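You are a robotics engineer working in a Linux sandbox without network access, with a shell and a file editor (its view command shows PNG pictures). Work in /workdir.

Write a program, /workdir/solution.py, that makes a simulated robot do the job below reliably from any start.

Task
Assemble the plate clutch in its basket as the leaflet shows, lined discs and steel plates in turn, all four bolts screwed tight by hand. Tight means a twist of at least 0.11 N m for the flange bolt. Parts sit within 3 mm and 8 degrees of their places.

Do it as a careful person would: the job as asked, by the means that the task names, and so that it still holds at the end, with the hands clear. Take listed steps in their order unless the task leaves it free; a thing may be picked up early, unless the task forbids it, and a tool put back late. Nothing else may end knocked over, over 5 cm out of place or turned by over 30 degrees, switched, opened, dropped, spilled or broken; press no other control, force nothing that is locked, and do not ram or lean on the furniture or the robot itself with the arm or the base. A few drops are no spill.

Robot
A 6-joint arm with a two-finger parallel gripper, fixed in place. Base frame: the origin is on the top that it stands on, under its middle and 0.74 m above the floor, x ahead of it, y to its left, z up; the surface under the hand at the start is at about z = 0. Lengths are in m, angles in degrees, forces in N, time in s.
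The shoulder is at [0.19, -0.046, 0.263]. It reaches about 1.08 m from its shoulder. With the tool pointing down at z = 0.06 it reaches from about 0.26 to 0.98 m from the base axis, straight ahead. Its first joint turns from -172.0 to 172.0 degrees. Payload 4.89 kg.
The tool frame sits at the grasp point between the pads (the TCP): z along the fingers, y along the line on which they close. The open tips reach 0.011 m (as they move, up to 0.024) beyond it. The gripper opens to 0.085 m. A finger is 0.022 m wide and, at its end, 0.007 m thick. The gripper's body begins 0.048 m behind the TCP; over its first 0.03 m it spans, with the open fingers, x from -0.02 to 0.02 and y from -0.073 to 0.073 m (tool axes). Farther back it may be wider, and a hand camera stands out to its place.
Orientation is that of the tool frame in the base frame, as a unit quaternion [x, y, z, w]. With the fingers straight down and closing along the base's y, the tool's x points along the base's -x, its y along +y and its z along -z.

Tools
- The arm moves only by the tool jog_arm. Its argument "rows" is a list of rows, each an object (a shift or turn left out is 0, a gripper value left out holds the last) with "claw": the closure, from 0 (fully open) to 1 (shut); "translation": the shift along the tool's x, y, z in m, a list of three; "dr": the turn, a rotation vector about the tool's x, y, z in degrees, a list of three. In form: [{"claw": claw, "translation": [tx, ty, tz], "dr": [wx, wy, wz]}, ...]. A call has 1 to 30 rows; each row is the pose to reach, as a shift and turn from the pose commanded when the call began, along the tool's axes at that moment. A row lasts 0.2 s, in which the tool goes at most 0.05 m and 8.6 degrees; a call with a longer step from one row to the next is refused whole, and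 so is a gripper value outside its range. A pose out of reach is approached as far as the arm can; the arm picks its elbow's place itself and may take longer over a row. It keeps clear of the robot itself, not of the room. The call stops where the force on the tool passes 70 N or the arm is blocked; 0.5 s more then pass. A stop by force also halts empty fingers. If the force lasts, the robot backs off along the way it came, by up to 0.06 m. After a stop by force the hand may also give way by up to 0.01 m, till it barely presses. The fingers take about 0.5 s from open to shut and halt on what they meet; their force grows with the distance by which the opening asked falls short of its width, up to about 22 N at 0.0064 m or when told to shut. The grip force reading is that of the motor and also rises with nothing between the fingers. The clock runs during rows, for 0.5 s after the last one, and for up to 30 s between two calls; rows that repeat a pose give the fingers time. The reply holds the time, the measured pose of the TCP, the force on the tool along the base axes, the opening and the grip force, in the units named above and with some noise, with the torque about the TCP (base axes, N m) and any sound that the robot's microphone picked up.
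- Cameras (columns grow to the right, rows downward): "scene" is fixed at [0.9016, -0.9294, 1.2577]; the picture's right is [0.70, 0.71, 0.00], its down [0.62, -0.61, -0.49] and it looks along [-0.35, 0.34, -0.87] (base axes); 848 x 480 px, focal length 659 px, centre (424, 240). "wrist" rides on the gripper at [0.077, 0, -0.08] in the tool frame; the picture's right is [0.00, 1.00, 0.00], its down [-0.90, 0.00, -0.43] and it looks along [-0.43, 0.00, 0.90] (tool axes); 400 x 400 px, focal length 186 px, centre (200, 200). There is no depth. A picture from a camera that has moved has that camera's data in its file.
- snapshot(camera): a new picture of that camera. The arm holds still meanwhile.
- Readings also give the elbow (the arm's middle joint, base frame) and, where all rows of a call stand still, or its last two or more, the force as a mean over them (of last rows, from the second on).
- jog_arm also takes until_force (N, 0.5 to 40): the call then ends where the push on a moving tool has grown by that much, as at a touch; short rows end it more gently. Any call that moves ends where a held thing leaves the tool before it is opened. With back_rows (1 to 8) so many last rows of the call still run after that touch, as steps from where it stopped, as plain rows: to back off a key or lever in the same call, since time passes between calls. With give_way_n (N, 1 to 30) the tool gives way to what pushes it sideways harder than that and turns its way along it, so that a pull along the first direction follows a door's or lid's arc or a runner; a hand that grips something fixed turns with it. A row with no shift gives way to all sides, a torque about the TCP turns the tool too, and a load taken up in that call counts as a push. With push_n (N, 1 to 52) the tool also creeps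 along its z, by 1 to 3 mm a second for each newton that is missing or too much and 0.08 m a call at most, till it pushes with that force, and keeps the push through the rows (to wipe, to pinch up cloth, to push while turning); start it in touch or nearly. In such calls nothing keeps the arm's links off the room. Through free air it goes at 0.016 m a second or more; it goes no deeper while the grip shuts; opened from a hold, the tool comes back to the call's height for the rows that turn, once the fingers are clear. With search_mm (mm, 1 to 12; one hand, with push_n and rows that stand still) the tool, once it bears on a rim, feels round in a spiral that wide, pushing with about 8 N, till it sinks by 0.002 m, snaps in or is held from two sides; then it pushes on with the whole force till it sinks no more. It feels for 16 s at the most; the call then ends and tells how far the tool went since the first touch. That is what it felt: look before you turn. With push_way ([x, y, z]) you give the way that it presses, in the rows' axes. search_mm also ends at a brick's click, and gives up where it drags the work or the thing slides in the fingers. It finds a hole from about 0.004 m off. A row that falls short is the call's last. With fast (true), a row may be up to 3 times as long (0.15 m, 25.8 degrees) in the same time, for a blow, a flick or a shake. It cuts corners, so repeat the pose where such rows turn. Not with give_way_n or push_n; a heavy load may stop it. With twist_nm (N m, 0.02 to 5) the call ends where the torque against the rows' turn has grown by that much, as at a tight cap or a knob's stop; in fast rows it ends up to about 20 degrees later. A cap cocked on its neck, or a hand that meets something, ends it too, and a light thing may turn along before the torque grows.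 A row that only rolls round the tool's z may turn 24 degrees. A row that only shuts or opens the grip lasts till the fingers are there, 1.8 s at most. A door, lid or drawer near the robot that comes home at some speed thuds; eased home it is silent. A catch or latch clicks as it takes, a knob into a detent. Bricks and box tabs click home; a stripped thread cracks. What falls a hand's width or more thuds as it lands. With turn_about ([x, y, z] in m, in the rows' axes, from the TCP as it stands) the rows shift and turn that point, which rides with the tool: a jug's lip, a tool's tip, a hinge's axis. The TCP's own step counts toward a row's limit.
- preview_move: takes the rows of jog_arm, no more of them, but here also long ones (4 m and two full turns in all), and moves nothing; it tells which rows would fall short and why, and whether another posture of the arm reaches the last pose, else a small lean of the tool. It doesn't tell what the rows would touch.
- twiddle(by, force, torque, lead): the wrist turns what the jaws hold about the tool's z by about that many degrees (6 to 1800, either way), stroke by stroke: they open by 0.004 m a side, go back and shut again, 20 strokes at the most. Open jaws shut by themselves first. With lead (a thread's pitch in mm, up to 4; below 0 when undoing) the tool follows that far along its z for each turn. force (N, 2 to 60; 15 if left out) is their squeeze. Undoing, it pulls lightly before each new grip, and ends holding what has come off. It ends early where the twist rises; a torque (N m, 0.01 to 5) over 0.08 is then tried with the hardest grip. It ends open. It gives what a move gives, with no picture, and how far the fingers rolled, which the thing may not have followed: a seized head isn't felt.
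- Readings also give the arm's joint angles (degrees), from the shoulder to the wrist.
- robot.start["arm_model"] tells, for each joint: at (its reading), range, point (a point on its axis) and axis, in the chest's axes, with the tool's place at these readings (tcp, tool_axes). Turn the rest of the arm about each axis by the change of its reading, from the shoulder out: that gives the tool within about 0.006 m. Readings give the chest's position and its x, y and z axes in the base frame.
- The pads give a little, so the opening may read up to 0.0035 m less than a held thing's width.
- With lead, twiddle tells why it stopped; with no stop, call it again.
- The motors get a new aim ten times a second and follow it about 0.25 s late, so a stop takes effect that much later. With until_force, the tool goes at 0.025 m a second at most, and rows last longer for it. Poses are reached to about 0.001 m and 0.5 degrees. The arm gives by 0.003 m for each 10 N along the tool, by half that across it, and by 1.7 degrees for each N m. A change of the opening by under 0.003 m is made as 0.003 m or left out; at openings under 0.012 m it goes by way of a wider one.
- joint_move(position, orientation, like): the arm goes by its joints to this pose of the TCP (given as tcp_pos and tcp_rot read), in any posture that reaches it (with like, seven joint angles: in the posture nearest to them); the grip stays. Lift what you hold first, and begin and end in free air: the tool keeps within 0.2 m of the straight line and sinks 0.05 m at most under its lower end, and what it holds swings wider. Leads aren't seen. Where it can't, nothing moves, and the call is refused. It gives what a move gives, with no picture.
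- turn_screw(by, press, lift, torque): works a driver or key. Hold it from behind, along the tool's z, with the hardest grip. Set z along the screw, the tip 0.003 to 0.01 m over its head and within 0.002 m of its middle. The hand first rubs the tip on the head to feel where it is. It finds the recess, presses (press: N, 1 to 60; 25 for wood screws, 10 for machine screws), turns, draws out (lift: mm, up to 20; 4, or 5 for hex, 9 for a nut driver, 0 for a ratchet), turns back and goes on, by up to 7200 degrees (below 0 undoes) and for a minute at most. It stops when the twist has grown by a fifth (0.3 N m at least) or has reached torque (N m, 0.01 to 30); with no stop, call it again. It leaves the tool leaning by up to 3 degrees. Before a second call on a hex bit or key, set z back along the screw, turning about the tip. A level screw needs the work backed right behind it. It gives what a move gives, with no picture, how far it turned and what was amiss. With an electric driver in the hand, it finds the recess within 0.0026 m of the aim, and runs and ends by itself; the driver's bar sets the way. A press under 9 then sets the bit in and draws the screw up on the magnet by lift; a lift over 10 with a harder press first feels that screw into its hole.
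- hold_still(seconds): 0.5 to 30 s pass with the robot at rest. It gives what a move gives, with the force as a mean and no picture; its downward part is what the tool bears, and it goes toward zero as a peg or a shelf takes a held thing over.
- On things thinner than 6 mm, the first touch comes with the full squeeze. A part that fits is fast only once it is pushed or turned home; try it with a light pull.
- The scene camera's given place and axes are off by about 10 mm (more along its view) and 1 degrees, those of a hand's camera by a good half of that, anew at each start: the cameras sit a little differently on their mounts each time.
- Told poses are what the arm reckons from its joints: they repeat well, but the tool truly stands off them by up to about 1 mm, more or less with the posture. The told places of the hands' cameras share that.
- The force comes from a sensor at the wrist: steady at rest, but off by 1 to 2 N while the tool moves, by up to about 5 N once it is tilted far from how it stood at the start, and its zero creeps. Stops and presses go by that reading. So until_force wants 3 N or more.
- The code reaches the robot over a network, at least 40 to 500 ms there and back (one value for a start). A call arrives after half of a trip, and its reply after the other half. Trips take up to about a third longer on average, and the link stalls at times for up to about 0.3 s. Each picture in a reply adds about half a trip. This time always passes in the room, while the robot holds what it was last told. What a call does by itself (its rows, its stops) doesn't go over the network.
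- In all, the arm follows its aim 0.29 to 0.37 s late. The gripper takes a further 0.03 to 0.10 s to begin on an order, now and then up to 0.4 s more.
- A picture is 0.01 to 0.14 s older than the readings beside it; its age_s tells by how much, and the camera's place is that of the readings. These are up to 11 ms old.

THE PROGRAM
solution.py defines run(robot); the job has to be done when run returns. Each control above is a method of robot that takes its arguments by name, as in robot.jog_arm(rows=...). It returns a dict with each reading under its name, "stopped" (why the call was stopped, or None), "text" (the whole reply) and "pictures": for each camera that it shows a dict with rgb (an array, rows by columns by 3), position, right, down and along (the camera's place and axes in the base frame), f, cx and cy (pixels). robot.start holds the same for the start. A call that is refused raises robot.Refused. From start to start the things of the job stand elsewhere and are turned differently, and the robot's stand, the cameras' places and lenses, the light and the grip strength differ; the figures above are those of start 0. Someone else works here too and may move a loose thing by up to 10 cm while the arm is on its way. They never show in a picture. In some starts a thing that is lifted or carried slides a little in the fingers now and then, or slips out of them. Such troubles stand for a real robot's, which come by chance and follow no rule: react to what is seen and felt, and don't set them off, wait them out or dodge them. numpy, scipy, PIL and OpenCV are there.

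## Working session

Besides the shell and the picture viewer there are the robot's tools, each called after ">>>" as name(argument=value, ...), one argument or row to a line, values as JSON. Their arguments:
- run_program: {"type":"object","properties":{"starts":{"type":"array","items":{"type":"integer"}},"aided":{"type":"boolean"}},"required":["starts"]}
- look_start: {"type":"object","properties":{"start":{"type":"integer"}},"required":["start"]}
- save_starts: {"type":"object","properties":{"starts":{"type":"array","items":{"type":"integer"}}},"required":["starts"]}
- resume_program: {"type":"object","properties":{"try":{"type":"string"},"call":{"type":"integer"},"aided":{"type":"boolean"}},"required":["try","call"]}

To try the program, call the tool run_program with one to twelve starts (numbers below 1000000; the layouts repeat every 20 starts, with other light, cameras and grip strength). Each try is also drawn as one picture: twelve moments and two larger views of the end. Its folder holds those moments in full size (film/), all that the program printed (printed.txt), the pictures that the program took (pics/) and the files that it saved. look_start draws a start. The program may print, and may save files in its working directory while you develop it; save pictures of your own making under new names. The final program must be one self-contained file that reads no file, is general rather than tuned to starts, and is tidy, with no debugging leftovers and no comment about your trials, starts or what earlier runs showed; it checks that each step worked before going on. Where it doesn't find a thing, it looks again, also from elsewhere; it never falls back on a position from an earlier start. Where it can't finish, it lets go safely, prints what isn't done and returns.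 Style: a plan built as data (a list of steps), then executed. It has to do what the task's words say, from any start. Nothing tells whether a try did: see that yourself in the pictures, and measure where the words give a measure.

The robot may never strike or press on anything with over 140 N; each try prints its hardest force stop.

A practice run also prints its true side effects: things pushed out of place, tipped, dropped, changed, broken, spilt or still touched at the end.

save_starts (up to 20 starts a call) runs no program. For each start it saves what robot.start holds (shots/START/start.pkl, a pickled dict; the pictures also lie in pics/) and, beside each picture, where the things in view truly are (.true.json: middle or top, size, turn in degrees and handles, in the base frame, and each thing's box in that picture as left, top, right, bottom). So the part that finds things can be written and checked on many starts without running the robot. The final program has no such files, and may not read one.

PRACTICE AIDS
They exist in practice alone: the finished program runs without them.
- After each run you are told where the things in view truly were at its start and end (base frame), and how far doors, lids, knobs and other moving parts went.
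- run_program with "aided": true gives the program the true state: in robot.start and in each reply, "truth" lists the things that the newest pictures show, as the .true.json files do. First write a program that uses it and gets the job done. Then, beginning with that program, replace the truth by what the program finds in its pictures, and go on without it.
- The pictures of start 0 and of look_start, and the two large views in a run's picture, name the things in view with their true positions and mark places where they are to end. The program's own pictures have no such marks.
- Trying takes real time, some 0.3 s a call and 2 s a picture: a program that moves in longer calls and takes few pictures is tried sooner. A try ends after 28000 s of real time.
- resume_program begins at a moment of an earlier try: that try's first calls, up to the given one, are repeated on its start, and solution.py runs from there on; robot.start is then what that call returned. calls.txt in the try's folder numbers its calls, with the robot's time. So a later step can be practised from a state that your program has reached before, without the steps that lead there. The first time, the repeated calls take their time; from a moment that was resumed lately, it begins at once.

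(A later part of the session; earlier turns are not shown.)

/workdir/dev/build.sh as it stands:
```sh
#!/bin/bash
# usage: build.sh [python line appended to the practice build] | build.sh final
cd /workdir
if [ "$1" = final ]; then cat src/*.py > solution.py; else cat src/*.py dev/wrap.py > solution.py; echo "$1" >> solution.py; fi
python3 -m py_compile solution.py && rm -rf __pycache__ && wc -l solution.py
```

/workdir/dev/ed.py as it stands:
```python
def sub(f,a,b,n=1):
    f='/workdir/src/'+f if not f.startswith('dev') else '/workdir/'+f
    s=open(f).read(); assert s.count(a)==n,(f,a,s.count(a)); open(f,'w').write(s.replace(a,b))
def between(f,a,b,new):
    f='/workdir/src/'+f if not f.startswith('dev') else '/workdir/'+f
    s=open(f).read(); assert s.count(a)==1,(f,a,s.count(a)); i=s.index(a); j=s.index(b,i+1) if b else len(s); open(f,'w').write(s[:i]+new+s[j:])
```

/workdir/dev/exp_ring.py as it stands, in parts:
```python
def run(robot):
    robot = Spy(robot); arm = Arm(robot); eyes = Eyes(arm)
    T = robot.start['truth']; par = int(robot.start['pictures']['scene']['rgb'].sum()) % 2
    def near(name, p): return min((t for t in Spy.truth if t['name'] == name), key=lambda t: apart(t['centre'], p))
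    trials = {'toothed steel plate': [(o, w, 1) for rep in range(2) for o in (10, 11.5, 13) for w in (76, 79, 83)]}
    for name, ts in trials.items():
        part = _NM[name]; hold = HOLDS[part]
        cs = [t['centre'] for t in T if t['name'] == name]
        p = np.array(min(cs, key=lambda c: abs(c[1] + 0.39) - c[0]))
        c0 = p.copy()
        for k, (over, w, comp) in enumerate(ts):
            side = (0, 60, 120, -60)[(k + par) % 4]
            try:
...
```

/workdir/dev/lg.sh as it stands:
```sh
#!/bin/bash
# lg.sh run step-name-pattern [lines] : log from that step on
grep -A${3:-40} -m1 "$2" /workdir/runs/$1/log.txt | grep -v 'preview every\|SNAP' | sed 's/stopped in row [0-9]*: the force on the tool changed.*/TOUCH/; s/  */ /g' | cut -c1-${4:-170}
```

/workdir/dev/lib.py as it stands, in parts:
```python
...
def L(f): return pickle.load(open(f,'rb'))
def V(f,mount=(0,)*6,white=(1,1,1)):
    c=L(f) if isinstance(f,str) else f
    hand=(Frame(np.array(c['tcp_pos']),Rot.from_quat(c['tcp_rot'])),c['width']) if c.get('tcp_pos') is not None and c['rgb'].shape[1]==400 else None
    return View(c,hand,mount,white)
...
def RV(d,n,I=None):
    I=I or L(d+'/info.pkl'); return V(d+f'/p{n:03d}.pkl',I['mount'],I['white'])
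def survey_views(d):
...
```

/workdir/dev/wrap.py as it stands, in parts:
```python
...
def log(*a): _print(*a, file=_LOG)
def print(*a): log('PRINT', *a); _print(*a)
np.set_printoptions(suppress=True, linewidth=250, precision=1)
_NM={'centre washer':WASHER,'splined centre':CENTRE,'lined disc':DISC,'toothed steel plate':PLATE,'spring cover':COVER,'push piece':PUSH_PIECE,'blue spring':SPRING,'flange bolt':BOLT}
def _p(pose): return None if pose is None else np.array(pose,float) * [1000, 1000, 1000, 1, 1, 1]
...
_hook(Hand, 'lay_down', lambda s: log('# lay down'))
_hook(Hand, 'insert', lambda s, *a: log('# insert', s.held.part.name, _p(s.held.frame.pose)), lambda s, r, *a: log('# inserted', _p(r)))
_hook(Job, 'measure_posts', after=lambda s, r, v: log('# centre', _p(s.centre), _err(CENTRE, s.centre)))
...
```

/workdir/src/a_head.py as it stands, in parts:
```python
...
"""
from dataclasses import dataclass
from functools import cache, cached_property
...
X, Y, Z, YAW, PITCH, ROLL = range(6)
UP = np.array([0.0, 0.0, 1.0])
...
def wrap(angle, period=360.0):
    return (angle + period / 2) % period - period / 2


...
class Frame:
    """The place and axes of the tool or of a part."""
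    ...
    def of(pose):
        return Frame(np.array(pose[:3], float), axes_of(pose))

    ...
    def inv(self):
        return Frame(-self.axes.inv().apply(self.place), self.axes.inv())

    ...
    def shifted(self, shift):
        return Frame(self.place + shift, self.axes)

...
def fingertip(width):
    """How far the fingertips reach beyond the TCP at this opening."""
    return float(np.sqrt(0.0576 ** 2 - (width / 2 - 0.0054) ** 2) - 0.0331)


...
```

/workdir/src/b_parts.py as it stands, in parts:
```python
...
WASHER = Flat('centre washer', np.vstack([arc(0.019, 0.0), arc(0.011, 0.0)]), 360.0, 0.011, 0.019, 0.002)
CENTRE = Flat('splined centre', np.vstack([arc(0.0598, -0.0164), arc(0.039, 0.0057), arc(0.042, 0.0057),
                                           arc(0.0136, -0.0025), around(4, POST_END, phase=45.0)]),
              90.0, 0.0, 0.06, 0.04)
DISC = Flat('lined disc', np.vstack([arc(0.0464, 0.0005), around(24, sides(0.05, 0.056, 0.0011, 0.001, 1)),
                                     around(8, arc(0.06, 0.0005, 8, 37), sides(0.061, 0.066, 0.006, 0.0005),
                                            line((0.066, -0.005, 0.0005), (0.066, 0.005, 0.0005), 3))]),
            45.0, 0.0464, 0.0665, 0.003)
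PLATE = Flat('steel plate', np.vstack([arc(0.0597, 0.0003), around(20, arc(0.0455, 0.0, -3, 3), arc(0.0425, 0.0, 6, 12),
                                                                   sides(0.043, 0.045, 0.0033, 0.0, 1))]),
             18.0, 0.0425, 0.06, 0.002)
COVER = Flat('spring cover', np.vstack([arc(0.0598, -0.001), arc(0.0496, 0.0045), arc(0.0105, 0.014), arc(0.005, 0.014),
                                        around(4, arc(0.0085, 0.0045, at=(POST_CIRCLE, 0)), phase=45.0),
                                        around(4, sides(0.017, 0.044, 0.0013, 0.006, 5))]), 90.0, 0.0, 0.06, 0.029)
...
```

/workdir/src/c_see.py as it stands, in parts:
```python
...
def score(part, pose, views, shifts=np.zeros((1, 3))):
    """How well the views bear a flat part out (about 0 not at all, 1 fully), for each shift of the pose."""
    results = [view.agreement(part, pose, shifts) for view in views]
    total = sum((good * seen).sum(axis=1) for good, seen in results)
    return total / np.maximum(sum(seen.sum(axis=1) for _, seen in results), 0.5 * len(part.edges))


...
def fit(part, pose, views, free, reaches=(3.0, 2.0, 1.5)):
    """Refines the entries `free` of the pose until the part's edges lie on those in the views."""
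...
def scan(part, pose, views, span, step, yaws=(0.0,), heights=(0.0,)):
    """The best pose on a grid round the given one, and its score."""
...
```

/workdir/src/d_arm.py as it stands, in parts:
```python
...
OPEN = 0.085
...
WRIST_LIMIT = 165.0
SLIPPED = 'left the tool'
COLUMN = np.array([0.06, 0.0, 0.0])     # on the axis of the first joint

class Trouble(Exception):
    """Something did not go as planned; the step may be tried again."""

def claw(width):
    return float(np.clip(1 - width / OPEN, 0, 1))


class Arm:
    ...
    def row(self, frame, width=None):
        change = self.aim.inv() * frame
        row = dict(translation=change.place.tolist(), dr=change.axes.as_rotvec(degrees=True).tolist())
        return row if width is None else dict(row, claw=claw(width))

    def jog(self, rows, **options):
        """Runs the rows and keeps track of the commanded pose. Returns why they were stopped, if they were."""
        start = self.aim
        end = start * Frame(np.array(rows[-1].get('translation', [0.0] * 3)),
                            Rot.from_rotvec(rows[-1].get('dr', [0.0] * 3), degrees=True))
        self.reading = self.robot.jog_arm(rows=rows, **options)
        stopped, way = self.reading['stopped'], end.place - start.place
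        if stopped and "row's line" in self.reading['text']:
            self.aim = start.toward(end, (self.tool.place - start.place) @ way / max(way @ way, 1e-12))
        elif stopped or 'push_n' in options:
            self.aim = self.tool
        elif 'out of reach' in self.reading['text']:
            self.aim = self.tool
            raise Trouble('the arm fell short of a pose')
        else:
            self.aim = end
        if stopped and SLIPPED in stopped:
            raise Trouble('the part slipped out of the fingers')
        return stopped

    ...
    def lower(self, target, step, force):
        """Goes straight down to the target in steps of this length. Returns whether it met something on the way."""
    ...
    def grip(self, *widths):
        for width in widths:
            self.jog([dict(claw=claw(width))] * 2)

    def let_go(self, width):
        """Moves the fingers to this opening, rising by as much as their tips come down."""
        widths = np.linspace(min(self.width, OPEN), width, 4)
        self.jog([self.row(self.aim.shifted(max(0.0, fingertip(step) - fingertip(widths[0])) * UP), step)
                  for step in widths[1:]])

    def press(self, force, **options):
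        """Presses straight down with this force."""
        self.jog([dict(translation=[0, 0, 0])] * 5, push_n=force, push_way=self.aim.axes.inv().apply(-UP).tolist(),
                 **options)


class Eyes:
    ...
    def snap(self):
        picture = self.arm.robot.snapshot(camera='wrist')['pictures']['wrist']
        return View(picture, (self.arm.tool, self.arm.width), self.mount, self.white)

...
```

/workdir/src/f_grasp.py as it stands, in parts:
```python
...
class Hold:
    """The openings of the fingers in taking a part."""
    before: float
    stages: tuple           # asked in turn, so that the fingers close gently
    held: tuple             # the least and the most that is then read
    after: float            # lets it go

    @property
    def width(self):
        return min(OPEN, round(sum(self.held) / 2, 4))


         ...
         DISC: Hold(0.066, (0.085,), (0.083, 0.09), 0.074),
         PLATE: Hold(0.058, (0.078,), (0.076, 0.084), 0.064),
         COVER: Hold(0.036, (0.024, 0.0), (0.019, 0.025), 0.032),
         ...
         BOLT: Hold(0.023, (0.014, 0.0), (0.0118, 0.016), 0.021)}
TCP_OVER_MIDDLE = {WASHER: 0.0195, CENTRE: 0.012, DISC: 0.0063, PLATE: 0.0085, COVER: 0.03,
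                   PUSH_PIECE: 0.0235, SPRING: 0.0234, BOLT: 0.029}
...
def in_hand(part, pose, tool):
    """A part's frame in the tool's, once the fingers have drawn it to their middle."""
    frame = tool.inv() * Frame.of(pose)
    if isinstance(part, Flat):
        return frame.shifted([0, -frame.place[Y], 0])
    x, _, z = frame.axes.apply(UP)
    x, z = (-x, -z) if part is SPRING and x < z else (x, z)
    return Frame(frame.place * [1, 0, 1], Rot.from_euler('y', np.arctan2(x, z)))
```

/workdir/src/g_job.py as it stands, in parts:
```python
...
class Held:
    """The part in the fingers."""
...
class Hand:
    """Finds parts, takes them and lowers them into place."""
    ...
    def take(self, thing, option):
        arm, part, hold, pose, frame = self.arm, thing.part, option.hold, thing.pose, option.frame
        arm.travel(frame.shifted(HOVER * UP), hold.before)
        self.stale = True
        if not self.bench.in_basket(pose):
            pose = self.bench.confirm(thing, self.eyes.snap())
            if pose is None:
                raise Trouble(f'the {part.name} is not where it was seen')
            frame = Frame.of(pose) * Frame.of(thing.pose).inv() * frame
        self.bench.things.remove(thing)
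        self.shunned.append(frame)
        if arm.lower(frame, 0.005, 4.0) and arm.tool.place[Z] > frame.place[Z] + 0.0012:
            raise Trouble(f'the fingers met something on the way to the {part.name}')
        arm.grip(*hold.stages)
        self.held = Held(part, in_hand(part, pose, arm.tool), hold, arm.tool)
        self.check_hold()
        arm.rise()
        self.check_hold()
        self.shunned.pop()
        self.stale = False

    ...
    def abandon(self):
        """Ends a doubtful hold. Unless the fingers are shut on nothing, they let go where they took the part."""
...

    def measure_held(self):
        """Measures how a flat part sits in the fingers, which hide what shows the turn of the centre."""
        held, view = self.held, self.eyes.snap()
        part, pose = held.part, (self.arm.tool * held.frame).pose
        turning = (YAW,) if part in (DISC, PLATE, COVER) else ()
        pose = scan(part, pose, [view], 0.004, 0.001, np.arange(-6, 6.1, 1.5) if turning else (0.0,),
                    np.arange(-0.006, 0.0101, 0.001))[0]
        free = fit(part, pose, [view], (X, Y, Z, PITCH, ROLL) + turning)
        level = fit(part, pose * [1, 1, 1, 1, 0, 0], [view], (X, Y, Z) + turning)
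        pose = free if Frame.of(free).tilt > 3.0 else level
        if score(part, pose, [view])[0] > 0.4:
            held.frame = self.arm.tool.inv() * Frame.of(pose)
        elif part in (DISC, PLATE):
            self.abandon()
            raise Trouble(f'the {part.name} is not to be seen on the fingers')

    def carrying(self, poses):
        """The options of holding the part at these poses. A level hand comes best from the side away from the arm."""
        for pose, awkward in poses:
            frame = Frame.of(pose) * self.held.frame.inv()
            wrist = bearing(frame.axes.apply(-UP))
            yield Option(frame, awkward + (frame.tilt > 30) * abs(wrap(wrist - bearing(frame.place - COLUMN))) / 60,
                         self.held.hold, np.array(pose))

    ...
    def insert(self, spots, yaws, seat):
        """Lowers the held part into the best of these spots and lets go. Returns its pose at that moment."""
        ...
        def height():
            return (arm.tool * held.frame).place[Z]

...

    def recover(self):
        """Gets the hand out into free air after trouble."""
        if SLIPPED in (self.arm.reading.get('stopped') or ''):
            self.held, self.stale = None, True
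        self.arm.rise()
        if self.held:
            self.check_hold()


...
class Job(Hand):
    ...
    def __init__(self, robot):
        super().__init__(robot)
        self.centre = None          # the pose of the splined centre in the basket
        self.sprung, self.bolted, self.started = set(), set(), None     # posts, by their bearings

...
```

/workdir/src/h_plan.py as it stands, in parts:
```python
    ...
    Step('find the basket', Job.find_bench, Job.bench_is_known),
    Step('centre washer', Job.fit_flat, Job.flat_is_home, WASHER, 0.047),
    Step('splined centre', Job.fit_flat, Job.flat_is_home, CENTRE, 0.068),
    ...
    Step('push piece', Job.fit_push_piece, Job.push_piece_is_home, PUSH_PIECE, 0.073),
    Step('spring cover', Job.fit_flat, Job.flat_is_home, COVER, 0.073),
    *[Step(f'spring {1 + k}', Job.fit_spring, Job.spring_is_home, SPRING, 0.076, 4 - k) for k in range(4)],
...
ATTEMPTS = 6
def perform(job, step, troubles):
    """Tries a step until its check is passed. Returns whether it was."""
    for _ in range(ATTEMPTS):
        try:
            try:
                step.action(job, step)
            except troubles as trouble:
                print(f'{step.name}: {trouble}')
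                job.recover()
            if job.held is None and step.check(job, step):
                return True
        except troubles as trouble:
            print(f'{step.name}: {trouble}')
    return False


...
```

```bash
cd /workdir && python3 - <<'E'
exec(open('dev/ed.py').read())
between('d_arm.py',"    def let_go(","    def press(",'''    def spread(self, width):
        """Moves the fingers to this opening while their tips stay at one height."""
        widths = np.linspace(min(self.width, OPEN), width, 4)[[1, 2, 3, 3]]
        self.jog([self.row(self.aim.shifted((fingertip(step) - fingertip(min(self.width, OPEN))) * UP), step)
                  for step in widths])

    def let_go(self, width):
        """Lets go by moving the fingers to this opening. Their tips come no lower."""
        if width < self.width:
            with suppress(Slip):
                self.spread(width)
        if abs(self.width - width) > 0.003:
            self.grip(width)

''')
sub('d_arm.py','''def claw(width):''','''class Slip(Trouble):
    """The part has left the fingers."""


def claw(width):''')
sub('d_arm.py',"""        if stopped and SLIPPED in stopped:
            raise Trouble(""","""        if stopped and 'left the tool' in stopped:
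            raise Slip(""")
sub('d_arm.py',"SLIPPED = 'left the tool'\n","")
sub('a_head.py',"from dataclasses","from contextlib import suppress\nfrom dataclasses")
sub('g_job.py','''    def recover(self):
        """Gets the hand out into free air after trouble."""
        if SLIPPED in (self.arm.reading.get('stopped') or ''):
''','''    def recover(self, trouble=None):
        """Gets the hand out into free air after trouble."""
        if isinstance(trouble, Slip):
''')
sub('h_plan.py','''    for _ in range(ATTEMPTS):
        try:
            try:
                step.action(job, step)
            except troubles as trouble:
                print(f'{step.name}: {trouble}')
                job.recover()
            if job.held is None and step.check(job, step):
                return True
        except troubles as trouble:
            print(f'{step.name}: {trouble}')
    return False
''','''    def attempt(action, *arguments):
        try:
            return action(job, *arguments)
        except troubles as trouble:
            print(f'{step.name}: {trouble}')
            with suppress(*troubles):
                job.recover(trouble)

    for _ in range(ATTEMPTS):
        attempt(step.action, step)
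        if job.held is None and attempt(step.check, step):
            return True
    return False
''')
sub('f_grasp.py',"    after: float            # lets it go\n","    after: float            # lets it go\n    spread: float = None    # asked last, with the fingertips kept at one height\n")
sub('f_grasp.py',"Hold(0.058, (0.078,), (0.076, 0.084), 0.064)","Hold(0.06, (0.066,), (0.075, 0.083), 0.064, 0.078)")
sub('f_grasp.py',"PLATE: 0.0085","PLATE: 0.0128")
sub('f_grasp.py',"        return frame.shifted([0, -frame.place[Y], 0])","        return frame if abs(frame.place[Y]) > 0.01 else frame.shifted([0, -frame.place[Y], 0])")
sub('f_grasp.py','once the fingers have drawn it to their middle.','once the fingers have drawn what they grip to their middle.')
sub('g_job.py',"        arm.grip(*hold.stages)\n","        arm.grip(*hold.stages)\n        if hold.spread:\n            arm.spread(hold.spread)\n")
between('g_job.py',"    def measure_held(self):","    def carrying(",'''    def measure_held(self):
        """Measures how a flat part sits in the fingers, which hide what shows the turn of the centre."""
        held, tool, view = self.held, self.arm.tool, self.eyes.snap()
        part, turning = held.part, (YAW,) if held.part in (DISC, PLATE, COVER) else ()
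        guesses = [tool * Frame(held.frame.place, Rot.from_euler('y', swing, degrees=True) * held.frame.axes)
                   for swing in (0, 3.5, -3.5)]
        pose = max((scan(part, guess.pose, [view], 0.003, 0.001, np.arange(-4.5, 4.6, 1.5) if turning else (0.0,),
                         np.arange(-0.004, 0.0091, 0.001)) for guess in guesses), key=lambda found: found[1])[0]
        level = fit(part, pose * [1, 1, 1, 1, 0, 0], [view], (X, Y, Z) + turning)
        free = fit(part, pose, [view], (X, Y, Z, PITCH, ROLL) + turning)
        pose = free if score(part, free, [view]) > score(part, level, [view]) + 0.04 else level
        if score(part, pose, [view])[0] > 0.4:
            held.frame = tool.inv() * Frame.of(pose)
        elif part in (DISC, PLATE):
            self.abandon()
            raise Trouble(f'the {part.name} is not to be seen on the fingers')

''')
E
cat > dev/t6.py <<'E'
import sys; sys.path.insert(0,'dev')
from lib import *
import time
NM={'centre washer':WASHER,'splined centre':CENTRE,'lined disc':DISC,'toothed steel plate':PLATE,'spring cover':COVER}
class A: pass
for d in sys.argv[1:]:
    ls=open(d+'/log.txt').read().split('\n'); S=L(d+'/state01.pkl'); out=[]
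    for i,l in enumerate(ls):
        if l.startswith('# insert ') and l[9:14] in ('lined','steel','centr','splin'):
            n=next(int(x.split()[0]) for x in ls[i:] if x.endswith('SNAP')); c=L(d+f'/p{n:03d}.pkl'); v=V(c,S['mount'],S['white'])
            fr=np.array(l[l.index('[')+1:-1].split(),float)*[.001,.001,.001,1,1,1]
            t=max([t for t in c['truth'] if t['name'] in NM],key=lambda t:t['centre'][2]); part=NM[t['name']]
            h=Hand.__new__(Hand); h.arm=A(); h.arm.tool=v.hand[0]; h.eyes=A(); h.eyes.snap=lambda:v; h.abandon=lambda:None
            h.held=Held(part,Frame.of(fr),None,None); t0=time.time()
            try: h.measure_held()
            except Trouble: out.append('LOST'); continue
            f=h.arm.tool*h.held.frame
            out.append(f"{part.name[:3]} {((f.place-t['centre'])*1000).round(1).tolist()} t{f.tilt:.0f}/{t['tilt']} y{wrap(f.pose[YAW]-t['yaw'],part.period):.0f}")
    print(d[-3:],' | '.join(out),round(time.time()-t0,1))
E
python3 dev/t6.py runs/023_start*
```

```text
100 cen [-0.1, -0.8, -0.4] t0/1 y-80 | spl [0.0, -0.3, -0.8] t0/0 y1 | lin [0.7, -0.2, 0.3] t3/3 y0 | ste [-0.2, -0.4, -0.2] t0/0 y1 | lin [0.1, -0.3, -0.0] t3/3 y1 | ste [-0.2, -0.2, -0.6] t0/0 y1 | lin [0.2, -0.5, -0.4] t1/1 y1 0.4
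102 cen [1.0, 1.3, 0.5] t0/1 y-98 | spl [0.8, 0.3, -1.0] t0/0 y-0 | lin [1.0, 0.7, 0.4] t1/1 y-1 | ste [1.0, 0.5, -0.1] t0/0 y-0 | lin [0.3, 0.0, -0.3] t1/1 y-1 | ste [0.2, 0.6, 0.0] t0/0 y0 | lin [1.1, 0.6, 0.2] t1/1 y-1 0.3
103 cen [-0.8, -0.8, 0.5] t0/0 y-88 | spl [-0.5, 0.0, -0.4] t0/0 y1 | lin [-0.5, -0.3, -0.1] t3/4 y-0 | lin [-0.8, -0.1, 0.1] t4/4 y-0 | lin [-0.8, -0.7, 0.2] t4/4 y-0 | lin [-0.5, -0.4, 0.3] t4/4 y-0 | lin [-0.4, -0.4, -0.4] t3/3 y-0 | ste [-0.7, -0.2, 0.1] t1/2 y0 | lin [-1.2, -0.9, 0.4] t1/0 y-0 | ste [-1.4, -0.6, 0.1] t0/0 y0 | lin [-0.5, 0.2, -0.0] t1/1 y-0 0.3
108 cen [-0.9, 0.2, -0.6] t0/1 y-119 | spl [-1.1, 0.5, -0.6] t0/0 y0 | lin [-0.0, 0.1, -2.0] t0/3 y-0 | ste [-1.2, -0.2, -0.3] t0/0 y0 | lin [-0.4, 0.1, -0.4] t2/3 y0 | ste [-0.7, 0.0, -0.7] t0/0 y-0 | lin [-0.5, -0.1, 0.3] t0/0 y-0 0.3
116 cen [0.1, 0.1, 0.6] t0/1 y-89 | spl [0.0, -0.7, 0.0] t0/0 y0 | lin [0.7, -0.6, 0.4] t3/3 y0 | ste [-0.2, -0.2, -0.5] t0/0 y1 | lin [-0.2, -0.3, -0.1] t3/3 y0 | ste [-0.4, -0.6, -0.0] t0/0 y1 | lin [0.2, -0.1, -0.6] t2/4 y0 | spl [0.3, -0.2, 53.6] t0/0 y18 0.1
117 cen [-1.3, 0.1, -1.8] t0/1 y-100 | spl [-1.1, -0.1, -0.7] t0/0 y-0 | lin [-0.5, -0.6, -0.2] t3/4 y0 | lin [-0.8, -0.0, -0.6] t3/4 y0 | ste [-0.5, -0.3, -1.1] t0/0 y0 | lin [-0.2, -0.5, -0.6] t3/3 y0 0.3
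```

```bash
cd /workdir && dev/build.sh "UNTIL = 99"
```

```text
1764 solution.py
```

>>> run_program(
  starts=[100,101,103,110,116,117],
  aided=true,
)

```text
start 100: the program ran to its end; ended at 390 s after 249 calls; force stops 0; side effects: pc pusher is still touched; picture: runs/026_start100/film.png
truly, at the start (base frame, m): centre washer middle [0.547, -0.33, 0.021], turned 90.0 degrees; splined centre middle [0.517, -0.435, 0.032], turned 90.0 degrees; lined disc middle [0.337, -0.576, 0.026], turned 90.0 degrees; toothed steel plate middle [0.337, -0.154, 0.025], turned 90.0 degrees; lined disc middle [0.337, -0.72, 0.026], turned 90.0 degrees; toothed steel plate middle [0.337, -0.01, 0.025], turned 90.0 degrees; lined disc middle [0.507, -0.576, 0.026], turned 90.0 degrees; toothed steel plate middle [0.507, -0.154, 0.025], turned 90.0 degrees; lined disc middle [0.507, -0.72, 0.026], turned 90.0 degrees; push piece middle [0.591, -0.274, 0.03], turned -41.0 degrees; spring cover middle [0.507, -0.01, 0.027], turned 90.0 degrees; blue spring middle [0.424, -0.475, 0.027], turned 90.0 degrees; blue spring middle [0.376, -0.475, 0.027], turned 90.0 degrees; blue spring middle [0.328, -0.475, 0.027], turned 90.0 degrees; blue spring middle [0.262, -0.474, 0.027], turned -6.0 degrees; flange bolt middle [0.466, -0.286, 0.022], turned -96.0 degrees
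truly, at the end (base frame, m): splined centre middle [0.347, -0.365, 0.068], turned 90.0 degrees; toothed steel plate middle [0.348, -0.365, 0.065], turned 37.0 degrees; lined disc middle [0.347, -0.365, 0.067], turned 90.0 degrees; push piece middle [0.591, -0.275, 0.142], turned -41.0 degrees; spring cover middle [0.507, -0.01, 0.027], turned 90.0 degrees; blue spring middle [0.424, -0.475, 0.027], turned 90.0 degrees; blue spring middle [0.376, -0.475, 0.027], turned 90.0 degrees; blue spring middle [0.328, -0.475, 0.027], turned 90.0 degrees; blue spring middle [0.262, -0.474, 0.027], turned -6.0 degrees; flange bolt middle [0.461, -0.287, 0.022], turned -153.0 degrees; flange bolt middle [0.396, -0.255, 0.026], turned 90.0 degrees; flange bolt middle [0.348, -0.255, 0.026], turned 90.0 degrees; flange bolt middle [0.3, -0.255, 0.026], turned 90.0 degrees; plate clutch board middle [0.422, -0.365, 0.014], turned 90.0 degrees; basket on its holder middle [0.347, -0.365, 0.046], turned 90.0 degrees
push piece: the hand has no room to put the push piece in
push piece: there is no room to lay the push piece down
push piece: there is no room to lay the push piece down
push piece: there is no room to lay the push piece down
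push piece: there is no room to lay the push piece down
push piece: there is no room to lay the push piece down
standing clear there is no room to lay the push piece down
LEFT ['push piece'] time 388.6

start 101: the program ran to its end; ended at 296 s after 222 calls; force stops 0; side effects: pc pusher is still touched; picture: runs/026_start101/film.png
truly, at the start (base frame, m): centre washer middle [0.497, -0.38, 0.021], turned 90.0 degrees; splined centre middle [0.467, -0.485, 0.032], turned 90.0 degrees; lined disc middle [0.287, -0.626, 0.026], turned 90.0 degrees; toothed steel plate middle [0.287, -0.204, 0.025], turned 90.0 degrees; lined disc middle [0.287, -0.77, 0.026], turned 90.0 degrees; toothed steel plate middle [0.287, -0.06, 0.025], turned 90.0 degrees; lined disc middle [0.457, -0.626, 0.026], turned 90.0 degrees; toothed steel plate middle [0.457, -0.204, 0.025], turned 90.0 degrees; lined disc middle [0.457, -0.77, 0.026], turned 90.0 degrees; push piece middle [0.445, -0.341, 0.03], turned 142.0 degrees; spring cover middle [0.457, -0.06, 0.027], turned 90.0 degrees; blue spring middle [0.374, -0.525, 0.027], turned 90.0 degrees; blue spring middle [0.316, -0.534, 0.027], turned -163.0 degrees; blue spring middle [0.278, -0.525, 0.027], turned 90.0 degrees; blue spring middle [0.238, -0.537, 0.027], turned 143.0 degrees; flange bolt middle [0.399, -0.343, 0.022], turned -62.0 degrees
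truly, at the end (base frame, m): splined centre middle [0.297, -0.415, 0.068], turned 89.0 degrees; lined disc middle [0.297, -0.415, 0.054], turned 90.0 degrees; toothed steel plate middle [0.297, -0.415, 0.065], turned 17.0 degrees; lined disc middle [0.297, -0.415, 0.067], turned 90.0 degrees; push piece middle [0.445, -0.341, 0.142], turned 142.0 degrees; spring cover middle [0.457, -0.06, 0.027], turned 90.0 degrees; blue spring middle [0.374, -0.525, 0.027], turned 90.0 degrees; blue spring middle [0.316, -0.534, 0.027], turned -163.0 degrees; blue spring middle [0.278, -0.525, 0.027], turned 90.0 degrees; blue spring middle [0.238, -0.537, 0.027], turned 143.0 degrees; flange bolt middle [0.399, -0.343, 0.022], turned -62.0 degrees; flange bolt middle [0.211, -0.293, 0.022], turned -165.0 degrees; plate clutch board middle [0.372, -0.415, 0.014], turned 90.0 degrees; basket on its holder middle [0.297, -0.415, 0.046], turned 90.0 degrees; plate clutch leaflet middle [0.049, -0.483, 0.133], turned 93.0 degrees
push piece: the hand has no room to put the push piece in
solution.py:1353: RuntimeWarning: invalid value encountered in arccos
  rest = BOARD_TOP + 0.0005 + (part.height / 2 if flat else part.drop(np.degrees(np.arccos(axis[Z]))))
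push piece: there is no room to lay the push piece down
push piece: there is no room to lay the push piece down
push piece: there is no room to lay the push piece down
push piece: there is no room to lay the push piece down
push piece: there is no room to lay the push piece down
standing clear there is no room to lay the push piece down
LEFT ['push piece'] time 296.4

start 103: the program ran to its end; ended at 358 s after 242 calls; force stops 0; side effects: pc pusher is still touched; picture: runs/026_start103/film.png
truly, at the start (base frame, m): centre washer middle [0.497, -0.38, 0.021], turned 90.0 degrees; splined centre middle [0.467, -0.485, 0.032], turned 90.0 degrees; lined disc middle [0.287, -0.626, 0.026], turned 90.0 degrees; toothed steel plate middle [0.287, -0.204, 0.025], turned 90.0 degrees; lined disc middle [0.287, -0.77, 0.026], turned 90.0 degrees; toothed steel plate middle [0.287, -0.06, 0.025], turned 90.0 degrees; lined disc middle [0.457, -0.626, 0.026], turned 90.0 degrees; toothed steel plate middle [0.457, -0.204, 0.025], turned 90.0 degrees; lined disc middle [0.457, -0.77, 0.026], turned 90.0 degrees; push piece middle [0.45, -0.323, 0.03], turned -86.0 degrees; spring cover middle [0.457, -0.06, 0.027], turned 90.0 degrees; blue spring middle [0.374, -0.525, 0.027], turned 90.0 degrees; blue spring middle [0.414, -0.346, 0.027], turned 90.0 degrees; blue spring middle [0.278, -0.525, 0.027], turned 90.0 degrees; blue spring middle [0.341, -0.533, 0.027], turned -45.0 degrees; flange bolt middle [0.403, -0.381, 0.022], turned 26.0 degrees
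truly, at the end (base frame, m): splined centre middle [0.297, -0.415, 0.068], turned 90.0 degrees; lined disc middle [0.297, -0.415, 0.054], turned 135.0 degrees; lined disc middle [0.297, -0.415, 0.063], turned 135.0 degrees; toothed steel plate middle [0.297, -0.415, 0.065], turned 18.0 degrees; lined disc middle [0.297, -0.416, 0.058], turned 45.0 degrees; lined disc middle [0.297, -0.415, 0.067], turned 45.0 degrees; push piece middle [0.449, -0.323, 0.141], turned -86.0 degrees; spring cover middle [0.457, -0.06, 0.027], turned 90.0 degrees; blue spring middle [0.374, -0.525, 0.027], turned 90.0 degrees; blue spring middle [0.414, -0.346, 0.027], turned 90.0 degrees; blue spring middle [0.278, -0.525, 0.027], turned 90.0 degrees; blue spring middle [0.341, -0.533, 0.027], turned -45.0 degrees; flange bolt middle [0.402, -0.376, 0.022], turned 83.0 degrees; flange bolt middle [0.346, -0.305, 0.026], turned 90.0 degrees; flange bolt middle [0.298, -0.305, 0.026], turned 90.0 degrees; flange bolt middle [0.165, -0.286, 0.007], turned 16.0 degrees
push piece: the hand has no room to put the push piece in
push piece: there is no room to lay the push piece down
push piece: there is no room to lay the push piece down
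push piece: there is no room to lay the push piece down
push piece: there is no room to lay the push piece down
push piece: there is no room to lay the push piece down
standing clear there is no room to lay the push piece down
LEFT ['push piece'] time 356.2

start 110: the program ran to its end; ended at 403 s after 279 calls; force stops 0; side effects: pc pusher is still touched; picture: runs/026_start110/film.png
truly, at the start (base frame, m): centre washer middle [0.497, -0.38, 0.021], turned 90.0 degrees; splined centre middle [0.467, -0.485, 0.032], turned 90.0 degrees; lined disc middle [0.287, -0.626, 0.026], turned 90.0 degrees; toothed steel plate middle [0.287, -0.204, 0.025], turned 90.0 degrees; lined disc middle [0.287, -0.77, 0.026], turned 90.0 degrees; toothed steel plate middle [0.287, -0.06, 0.025], turned 90.0 degrees; lined disc middle [0.457, -0.626, 0.026], turned 90.0 degrees; toothed steel plate middle [0.457, -0.204, 0.025], turned 90.0 degrees; lined disc middle [0.457, -0.77, 0.026], turned 90.0 degrees; push piece middle [0.443, -0.332, 0.03], turned -21.0 degrees; spring cover middle [0.457, -0.06, 0.027], turned 90.0 degrees; blue spring middle [0.427, -0.391, 0.027], turned 122.0 degrees; blue spring middle [0.566, -0.397, 0.008], turned -89.0 degrees; blue spring middle [0.297, -0.535, 0.027], turned -133.0 degrees; blue spring middle [0.355, -0.518, 0.027], turned 142.0 degrees; flange bolt middle [0.394, -0.305, 0.026], turned 90.0 degrees
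truly, at the end (base frame, m): splined centre middle [0.297, -0.415, 0.068], turned 90.0 degrees; lined disc middle [0.296, -0.415, 0.067], turned 90.0 degrees; push piece middle [0.456, -0.436, 0.141], turned -21.0 degrees; spring cover middle [0.457, -0.06, 0.027], turned 90.0 degrees; blue spring middle [0.427, -0.391, 0.027], turned 122.0 degrees; blue spring middle [0.566, -0.397, 0.008], turned -89.0 degrees; blue spring middle [0.297, -0.535, 0.027], turned -133.0 degrees; blue spring middle [0.355, -0.518, 0.027], turned 142.0 degrees; flange bolt middle [0.394, -0.305, 0.026], turned 90.0 degrees; flange bolt middle [0.346, -0.305, 0.026], turned 90.0 degrees; flange bolt middle [0.3, -0.274, 0.022], turned 152.0 degrees; flange bolt middle [0.213, -0.291, 0.022], turned 123.0 degrees; plate clutch board middle [0.372, -0.415, 0.014], turned 90.0 degrees; basket on its holder middle [0.297, -0.415, 0.046], turned 90.0 degrees; plate clutch leaflet middle [0.044, -0.487, 0.133], turned 96.0 degrees
push piece: the hand has no room to put the push piece in
push piece: the push piece is not where it was seen
push piece: the hand has no room to put the push piece in
push piece: there is no room to lay the push piece down
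push piece: there is no room to lay the push piece down
push piece: there is no room to lay the push piece down
standing clear there is no room to lay the push piece down
LEFT ['push piece'] time 402.3

start 116: the program ran to its end; ended at 418 s after 307 calls; force stops 0; side effects: pc pusher is still touched; picture: runs/026_start116/film.png
truly, at the start (base frame, m): centre washer middle [0.547, -0.33, 0.021], turned 90.0 degrees; splined centre middle [0.517, -0.435, 0.032], turned 90.0 degrees; lined disc middle [0.337, -0.576, 0.026], turned 90.0 degrees; toothed steel plate middle [0.337, -0.154, 0.025], turned 90.0 degrees; lined disc middle [0.337, -0.72, 0.026], turned 90.0 degrees; toothed steel plate middle [0.337, -0.01, 0.025], turned 90.0 degrees; lined disc middle [0.507, -0.576, 0.026], turned 90.0 degrees; toothed steel plate middle [0.507, -0.154, 0.025], turned 90.0 degrees; lined disc middle [0.507, -0.72, 0.026], turned 90.0 degrees; push piece middle [0.535, -0.286, 0.03], turned -165.0 degrees; spring cover middle [0.507, -0.01, 0.027], turned 90.0 degrees; blue spring middle [0.395, -0.481, 0.027], turned -102.0 degrees; blue spring middle [0.485, -0.343, 0.027], turned 171.0 degrees; blue spring middle [0.447, -0.346, 0.027], turned 165.0 degrees; blue spring middle [0.28, -0.475, 0.027], turned 90.0 degrees; flange bolt middle [0.495, -0.306, 0.022], turned -44.0 degrees
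truly, at the end (base frame, m): splined centre middle [0.347, -0.365, 0.068], turned 89.0 degrees; toothed steel plate middle [0.347, -0.365, 0.065], turned 35.0 degrees; lined disc middle [0.347, -0.365, 0.067], turned 90.0 degrees; push piece middle [0.527, -0.386, 0.141], turned 31.0 degrees; spring cover middle [0.507, -0.01, 0.027], turned 90.0 degrees; blue spring middle [0.395, -0.481, 0.027], turned -102.0 degrees; blue spring middle [0.485, -0.343, 0.027], turned 171.0 degrees; blue spring middle [0.447, -0.346, 0.027], turned 165.0 degrees; blue spring middle [0.28, -0.475, 0.027], turned 90.0 degrees; flange bolt middle [0.495, -0.306, 0.022], turned -44.0 degrees; flange bolt middle [0.396, -0.255, 0.026], turned 90.0 degrees; flange bolt middle [0.224, -0.201, 0.01], turned -65.0 degrees; plate clutch board middle [0.422, -0.365, 0.014], turned 90.0 degrees; basket on its holder middle [0.347, -0.365, 0.046], turned 90.0 degrees; plate clutch leaflet middle [0.114, -0.374, 0.133], turned 87.0 degrees
push piece: the hand has no room to put the push piece in
push piece: the hand has no room to put the push piece in
push piece: the hand has no room to put the push piece in
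push piece: the hand has no room to put the push piece in
push piece: there is no room to lay the push piece down
push piece: there is no room to lay the push piece down
standing clear there is no room to lay the push piece down
LEFT ['push piece'] time 417.4

start 117: the program ran to its end; ended at 275 s after 146 calls; force stops 0; side effects: none; picture: runs/026_start117/film.png
truly, at the start (base frame, m): centre washer middle [0.447, -0.38, 0.021], turned 90.0 degrees; splined centre middle [0.437, -0.475, 0.032], turned -3.0 degrees; lined disc middle [0.237, -0.626, 0.026], turned 90.0 degrees; toothed steel plate middle [0.237, -0.204, 0.025], turned 90.0 degrees; lined disc middle [0.237, -0.77, 0.026], turned 90.0 degrees; toothed steel plate middle [0.237, -0.06, 0.025], turned 90.0 degrees; lined disc middle [0.407, -0.626, 0.026], turned 90.0 degrees; toothed steel plate middle [0.407, -0.204, 0.025], turned 90.0 degrees; lined disc middle [0.407, -0.77, 0.026], turned 90.0 degrees; push piece middle [0.38, -0.355, 0.03], turned -70.0 degrees; spring cover middle [0.407, -0.06, 0.027], turned 90.0 degrees; blue spring middle [0.324, -0.525, 0.027], turned 90.0 degrees; blue spring middle [0.276, -0.525, 0.027], turned 90.0 degrees; blue spring middle [0.161, -0.532, 0.027], turned -24.0 degrees; blue spring middle [0.344, -0.426, 0.027], turned -80.0 degrees; flange bolt middle [0.344, -0.305, 0.026], turned 90.0 degrees
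truly, at the end (base frame, m): centre washer middle [0.463, -0.387, 0.019], turned 98.0 degrees; splined centre middle [0.437, -0.475, 0.032], turned -3.0 degrees; lined disc middle [0.237, -0.626, 0.026], turned 90.0 degrees; toothed steel plate middle [0.237, -0.204, 0.025], turned 90.0 degrees; lined disc middle [0.237, -0.77, 0.026], turned 90.0 degrees; toothed steel plate middle [0.237, -0.06, 0.025], turned 90.0 degrees; lined disc middle [0.407, -0.626, 0.026], turned 90.0 degrees; toothed steel plate middle [0.407, -0.204, 0.025], turned 90.0 degrees; lined disc middle [0.407, -0.77, 0.026], turned 90.0 degrees; push piece middle [0.38, -0.355, 0.03], turned -70.0 degrees; spring cover middle [0.407, -0.06, 0.027], turned 90.0 degrees; blue spring middle [0.324, -0.525, 0.027], turned 90.0 degrees; blue spring middle [0.276, -0.525, 0.027], turned 90.0 degrees; blue spring middle [0.161, -0.532, 0.027], turned -24.0 degrees; blue spring middle [0.344, -0.426, 0.027], turned -80.0 degrees; flange bolt middle [0.344, -0.305, 0.026], turned 90.0 degrees
centre washer: no centre washer is within reach
centre washer: the fingers do not hold the centre washer
centre washer: no centre washer is within reach
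centre washer: the part slipped out of the fingers
centre washer: no centre washer is within reach
centre washer: no centre washer is within reach
LEFT ['centre washer'] time 275.1
```

```bash
cd /workdir; dev/lg.sh 026_start100 'STEP push piece' 22 200; dev/lg.sh 026_start110 'STEP push piece' 48 200 | grep -v '^[0-9]' ; echo; grep '^#\|PRINT' runs/026_start117/log.txt | sed 's/  */ /g; s/# things.*\(centre \[[^|]*\).*/# things \1/' | cut -c1-200 | head -40
```

```text
#### STEP push piece 206
# take push piece [ 591.6 -274.1 29.5 0. 0. 0. ] awk 0.0 side 0 tilt 0 room 10.0
208 t361 1 [ 271. -366.2 164.2] s1 l0 j101 F [0.1, 0.0, -0.4] Tz 0.0 w49.9 g0
209 t365 13 [ 592.2 -274.9 87.4] s0 l0 j140 F [0.0, -0.5, 0.3] Tz 0.02 w20.0 g0
# confirm [ 591.3 -274.3 29.5 0. 0. 0. ] err [ 0.3 -0.3 -0.5] yaw 41.0 tilt 0
211 t366 1 [ 591.3 -274.3 86.7] s-0 l0 j140 F [0.0, -0.3, 0.0] Tz 0.03 w20.0 g0
212 t369 7 until=4.0 [ 591.3 -274.6 52.7] s-0 l0 j140 F [0.3, -0.2, 0.3] Tz 0.03 w20.0 g0
213 t370 2 [ 591.2 -274.6 52.6] s-0 l0 j140 F [0.2, -0.1, 0.3] Tz 0.02 w12.0 g0
214 t371 2 [ 591.2 -274.6 52.5] s-0 l0 j140 F [0.2, 0.1, 0.1] Tz 0.02 w9.9 g18
215 t373 2 [ 591.2 -274.6 52.5] s-0 l0 j140 F [0.2, -0.2, 0.2] Tz 0.03 w9.9 g18
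# small held [ 591.3 -274.6 29.5 179.7 -0. 0.1] err [ 0.3 0.4 -0.5] yaw -139.3 tilt 0
217 t375 5 [ 591.2 -274.6 164.5] s-0 l0 j140 F [-0.5, -0.3, -0.4] Tz 0.01 w9.9 g18
# insert push piece [ 0.1 -0. 23. 180. -0.1 180. ]
PRINT push piece: the hand has no room to put the push piece in
218 t376 1 [ 591.3 -274.6 164.9] s-0 l0 j140 F [-0.4, -0.4, -0.3] Tz 0.01 w9.9 g18
# small held [ 591.4 -274.6 141.9 179.7 -0. 0.1] err [ 0.4 0.4 -0.1] yaw -139.3 tilt 0
# lay down
220 preview would fall short: row 5, 6, 7 (row 5: joint 6 at its end (1 is at the shoulder); short by 0.007 m and 99.0 deg
221 preview would fall short: row 5, 6, 7 (row 5: joint 6 at its end (1 is at the shoulder); short by 0.007 m and 97.0 deg
#### STEP push piece 199
# take push piece [ 442.9 -333.5 29.5 0. 0. 0. ] awk 0.0 side 0 tilt 0 room 10.0
# confirm [ 443.2 -332.1 29.5 0. 0. 0. ] err [ 0.2 -0.1 -0.5] yaw 21.0 tilt 0
# small held [ 443.2 -332. 29.5 -180. -0. -0. ] err [ 0.2 0. -0.5] yaw -159.0 tilt 0
# insert push piece [ -0.6 0. 23.9 180. -0.1 180. ]
PRINT push piece: the hand has no room to put the push piece in
# small held [ 443.1 -331.7 141. -180. -0. -0. ] err [ 0.1 -0.7 0. ] yaw -159.0 tilt 0
# lay down
# closely [ 456.6 -435.4 30. ]
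# near [('push piece', array([ 455.8, -435.6, 29.5, 0. , 0. , 0. ]), 0.76, 'err [-0.2 0.4 -0.5] yaw 21.0 tilt 0')]
# take push piece [ 455.8 -435.6 29.5 0. 0. 0. ] awk 0.0 side 0 tilt 0 room 10.0
# confirm None 
PRINT push piece: the push piece is not where it was seen
# centre [ 295.9 -415.2 68. -0.1 0. 0. ] err [-1.1 -0.2 0. ] yaw -0.1 tilt 0
# check False [] []
# survey

#### STEP find the basket 0
# CAL [-4.9 -3.2 4.4 1.7 4.3 -0.8] [ 246.6 -415.1 0. 0.5 0. 0. ]
# check True [] []
#### STEP centre washer 12
# survey
# things centre [446, -380, 21, 0, 0] 0.91 
PRINT centre washer: no centre washer is within reach
# check False [] []
# survey
# things centre [447, -380, 21, 7, 0] 0.90 
# take centre washer [ 446.7 -379.9 21. 6.7 0. 0. ] awk 0.0 side 37 tilt 0 room 2.5
# confirm [ 446.4 -380.1 21. 26.5 0. 0. ] err [-0.6 -0.1 0. ] yaw -63.5 tilt 0
# abandon
PRINT centre washer: the fingers do not hold the centre washer
# check False [] []
# survey
# things centre [451, -382, 21, -6, 0] 0.84 
PRINT centre washer: no centre washer is within reach
# check False [] []
# survey
# things centre [450, -382, 21, -8, 0] 0.90 
# take centre washer [ 449.9 -382.3 21. -7.6 0. 0. ] awk 0.0 side 37 tilt 0 room 2.3
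# confirm [ 450.1 -382.4 21. 14.2 0. 0. ] err [-0.9 -0.4 0. ] yaw -77.8 tilt 0
PRINT centre washer: the part slipped out of the fingers
# check False [] []
# survey
# things centre [461, -387, 21, 0, 0] 0.75 
PRINT centre washer: no centre washer is within reach
# check False [] []
# survey
# things centre [461, -387, 21, 0, 0] 0.75 
PRINT centre washer: no centre washer is within reach
# check False [] []
PRINT LEFT ['centre washer'] time 275.1
```

```bash
cd /workdir && for s in 100 101 103 110 116; do echo == $s $(grep '####' runs/026_start$s/log.txt | awk '{print $NF}' | tr '\n' ' '); grep '^#\|PRINT' runs/026_start$s/log.txt | sed '/STEP push piece/,$d' | grep 'PRINT\|abandon\|coax\|lay down\|check False\|survey' | cut -c1-100 | tr '\n' ';'; echo; done; grep -h -B1 -A0 '^# insert steel' runs/026_start1{00,01,03}/log.txt | grep -o 'F \[.*' | head -12
```

```text
== 100 0 12 45 63 80 99 117 136 154 188 206
# survey;# lay down;
== 101 0 12 45 65 83 101 117 136 153 185 203
# survey;# lay down;
== 103 0 12 44 63 81 99 117 134 151 183 199
# survey;# lay down;
== 110 0 12 44 62 78 95 111 130 148 182 199
# survey;# lay down;
== 116 0 12 46 66 84 103 121 140 158 193 211
# survey;# lay down;
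F [0.2, -0.5, -0.8] Tz -0.02 w79.1 g0
F [0.2, -0.2, -1.5] Tz -0.01 w78.9 g0
F [-0.1, -0.2, -1.5] Tz 0.0 w78.9 g0
F [0.4, 0.2, -0.2] Tz -0.01 w78.8 g0
F [0.6, -0.1, -0.9] Tz -0.01 w78.8 g0
F [0.4, 0.4, -0.5] Tz 0.0 w79.2 g0
F [0.5, 0.4, -0.6] Tz -0.01 w79.2 g0
F [0.1, 0.0, -0.2] Tz -0.03 w78.9 g0
F [-0.1, 0.2, -0.8] Tz -0.02 w79.2 g0
```

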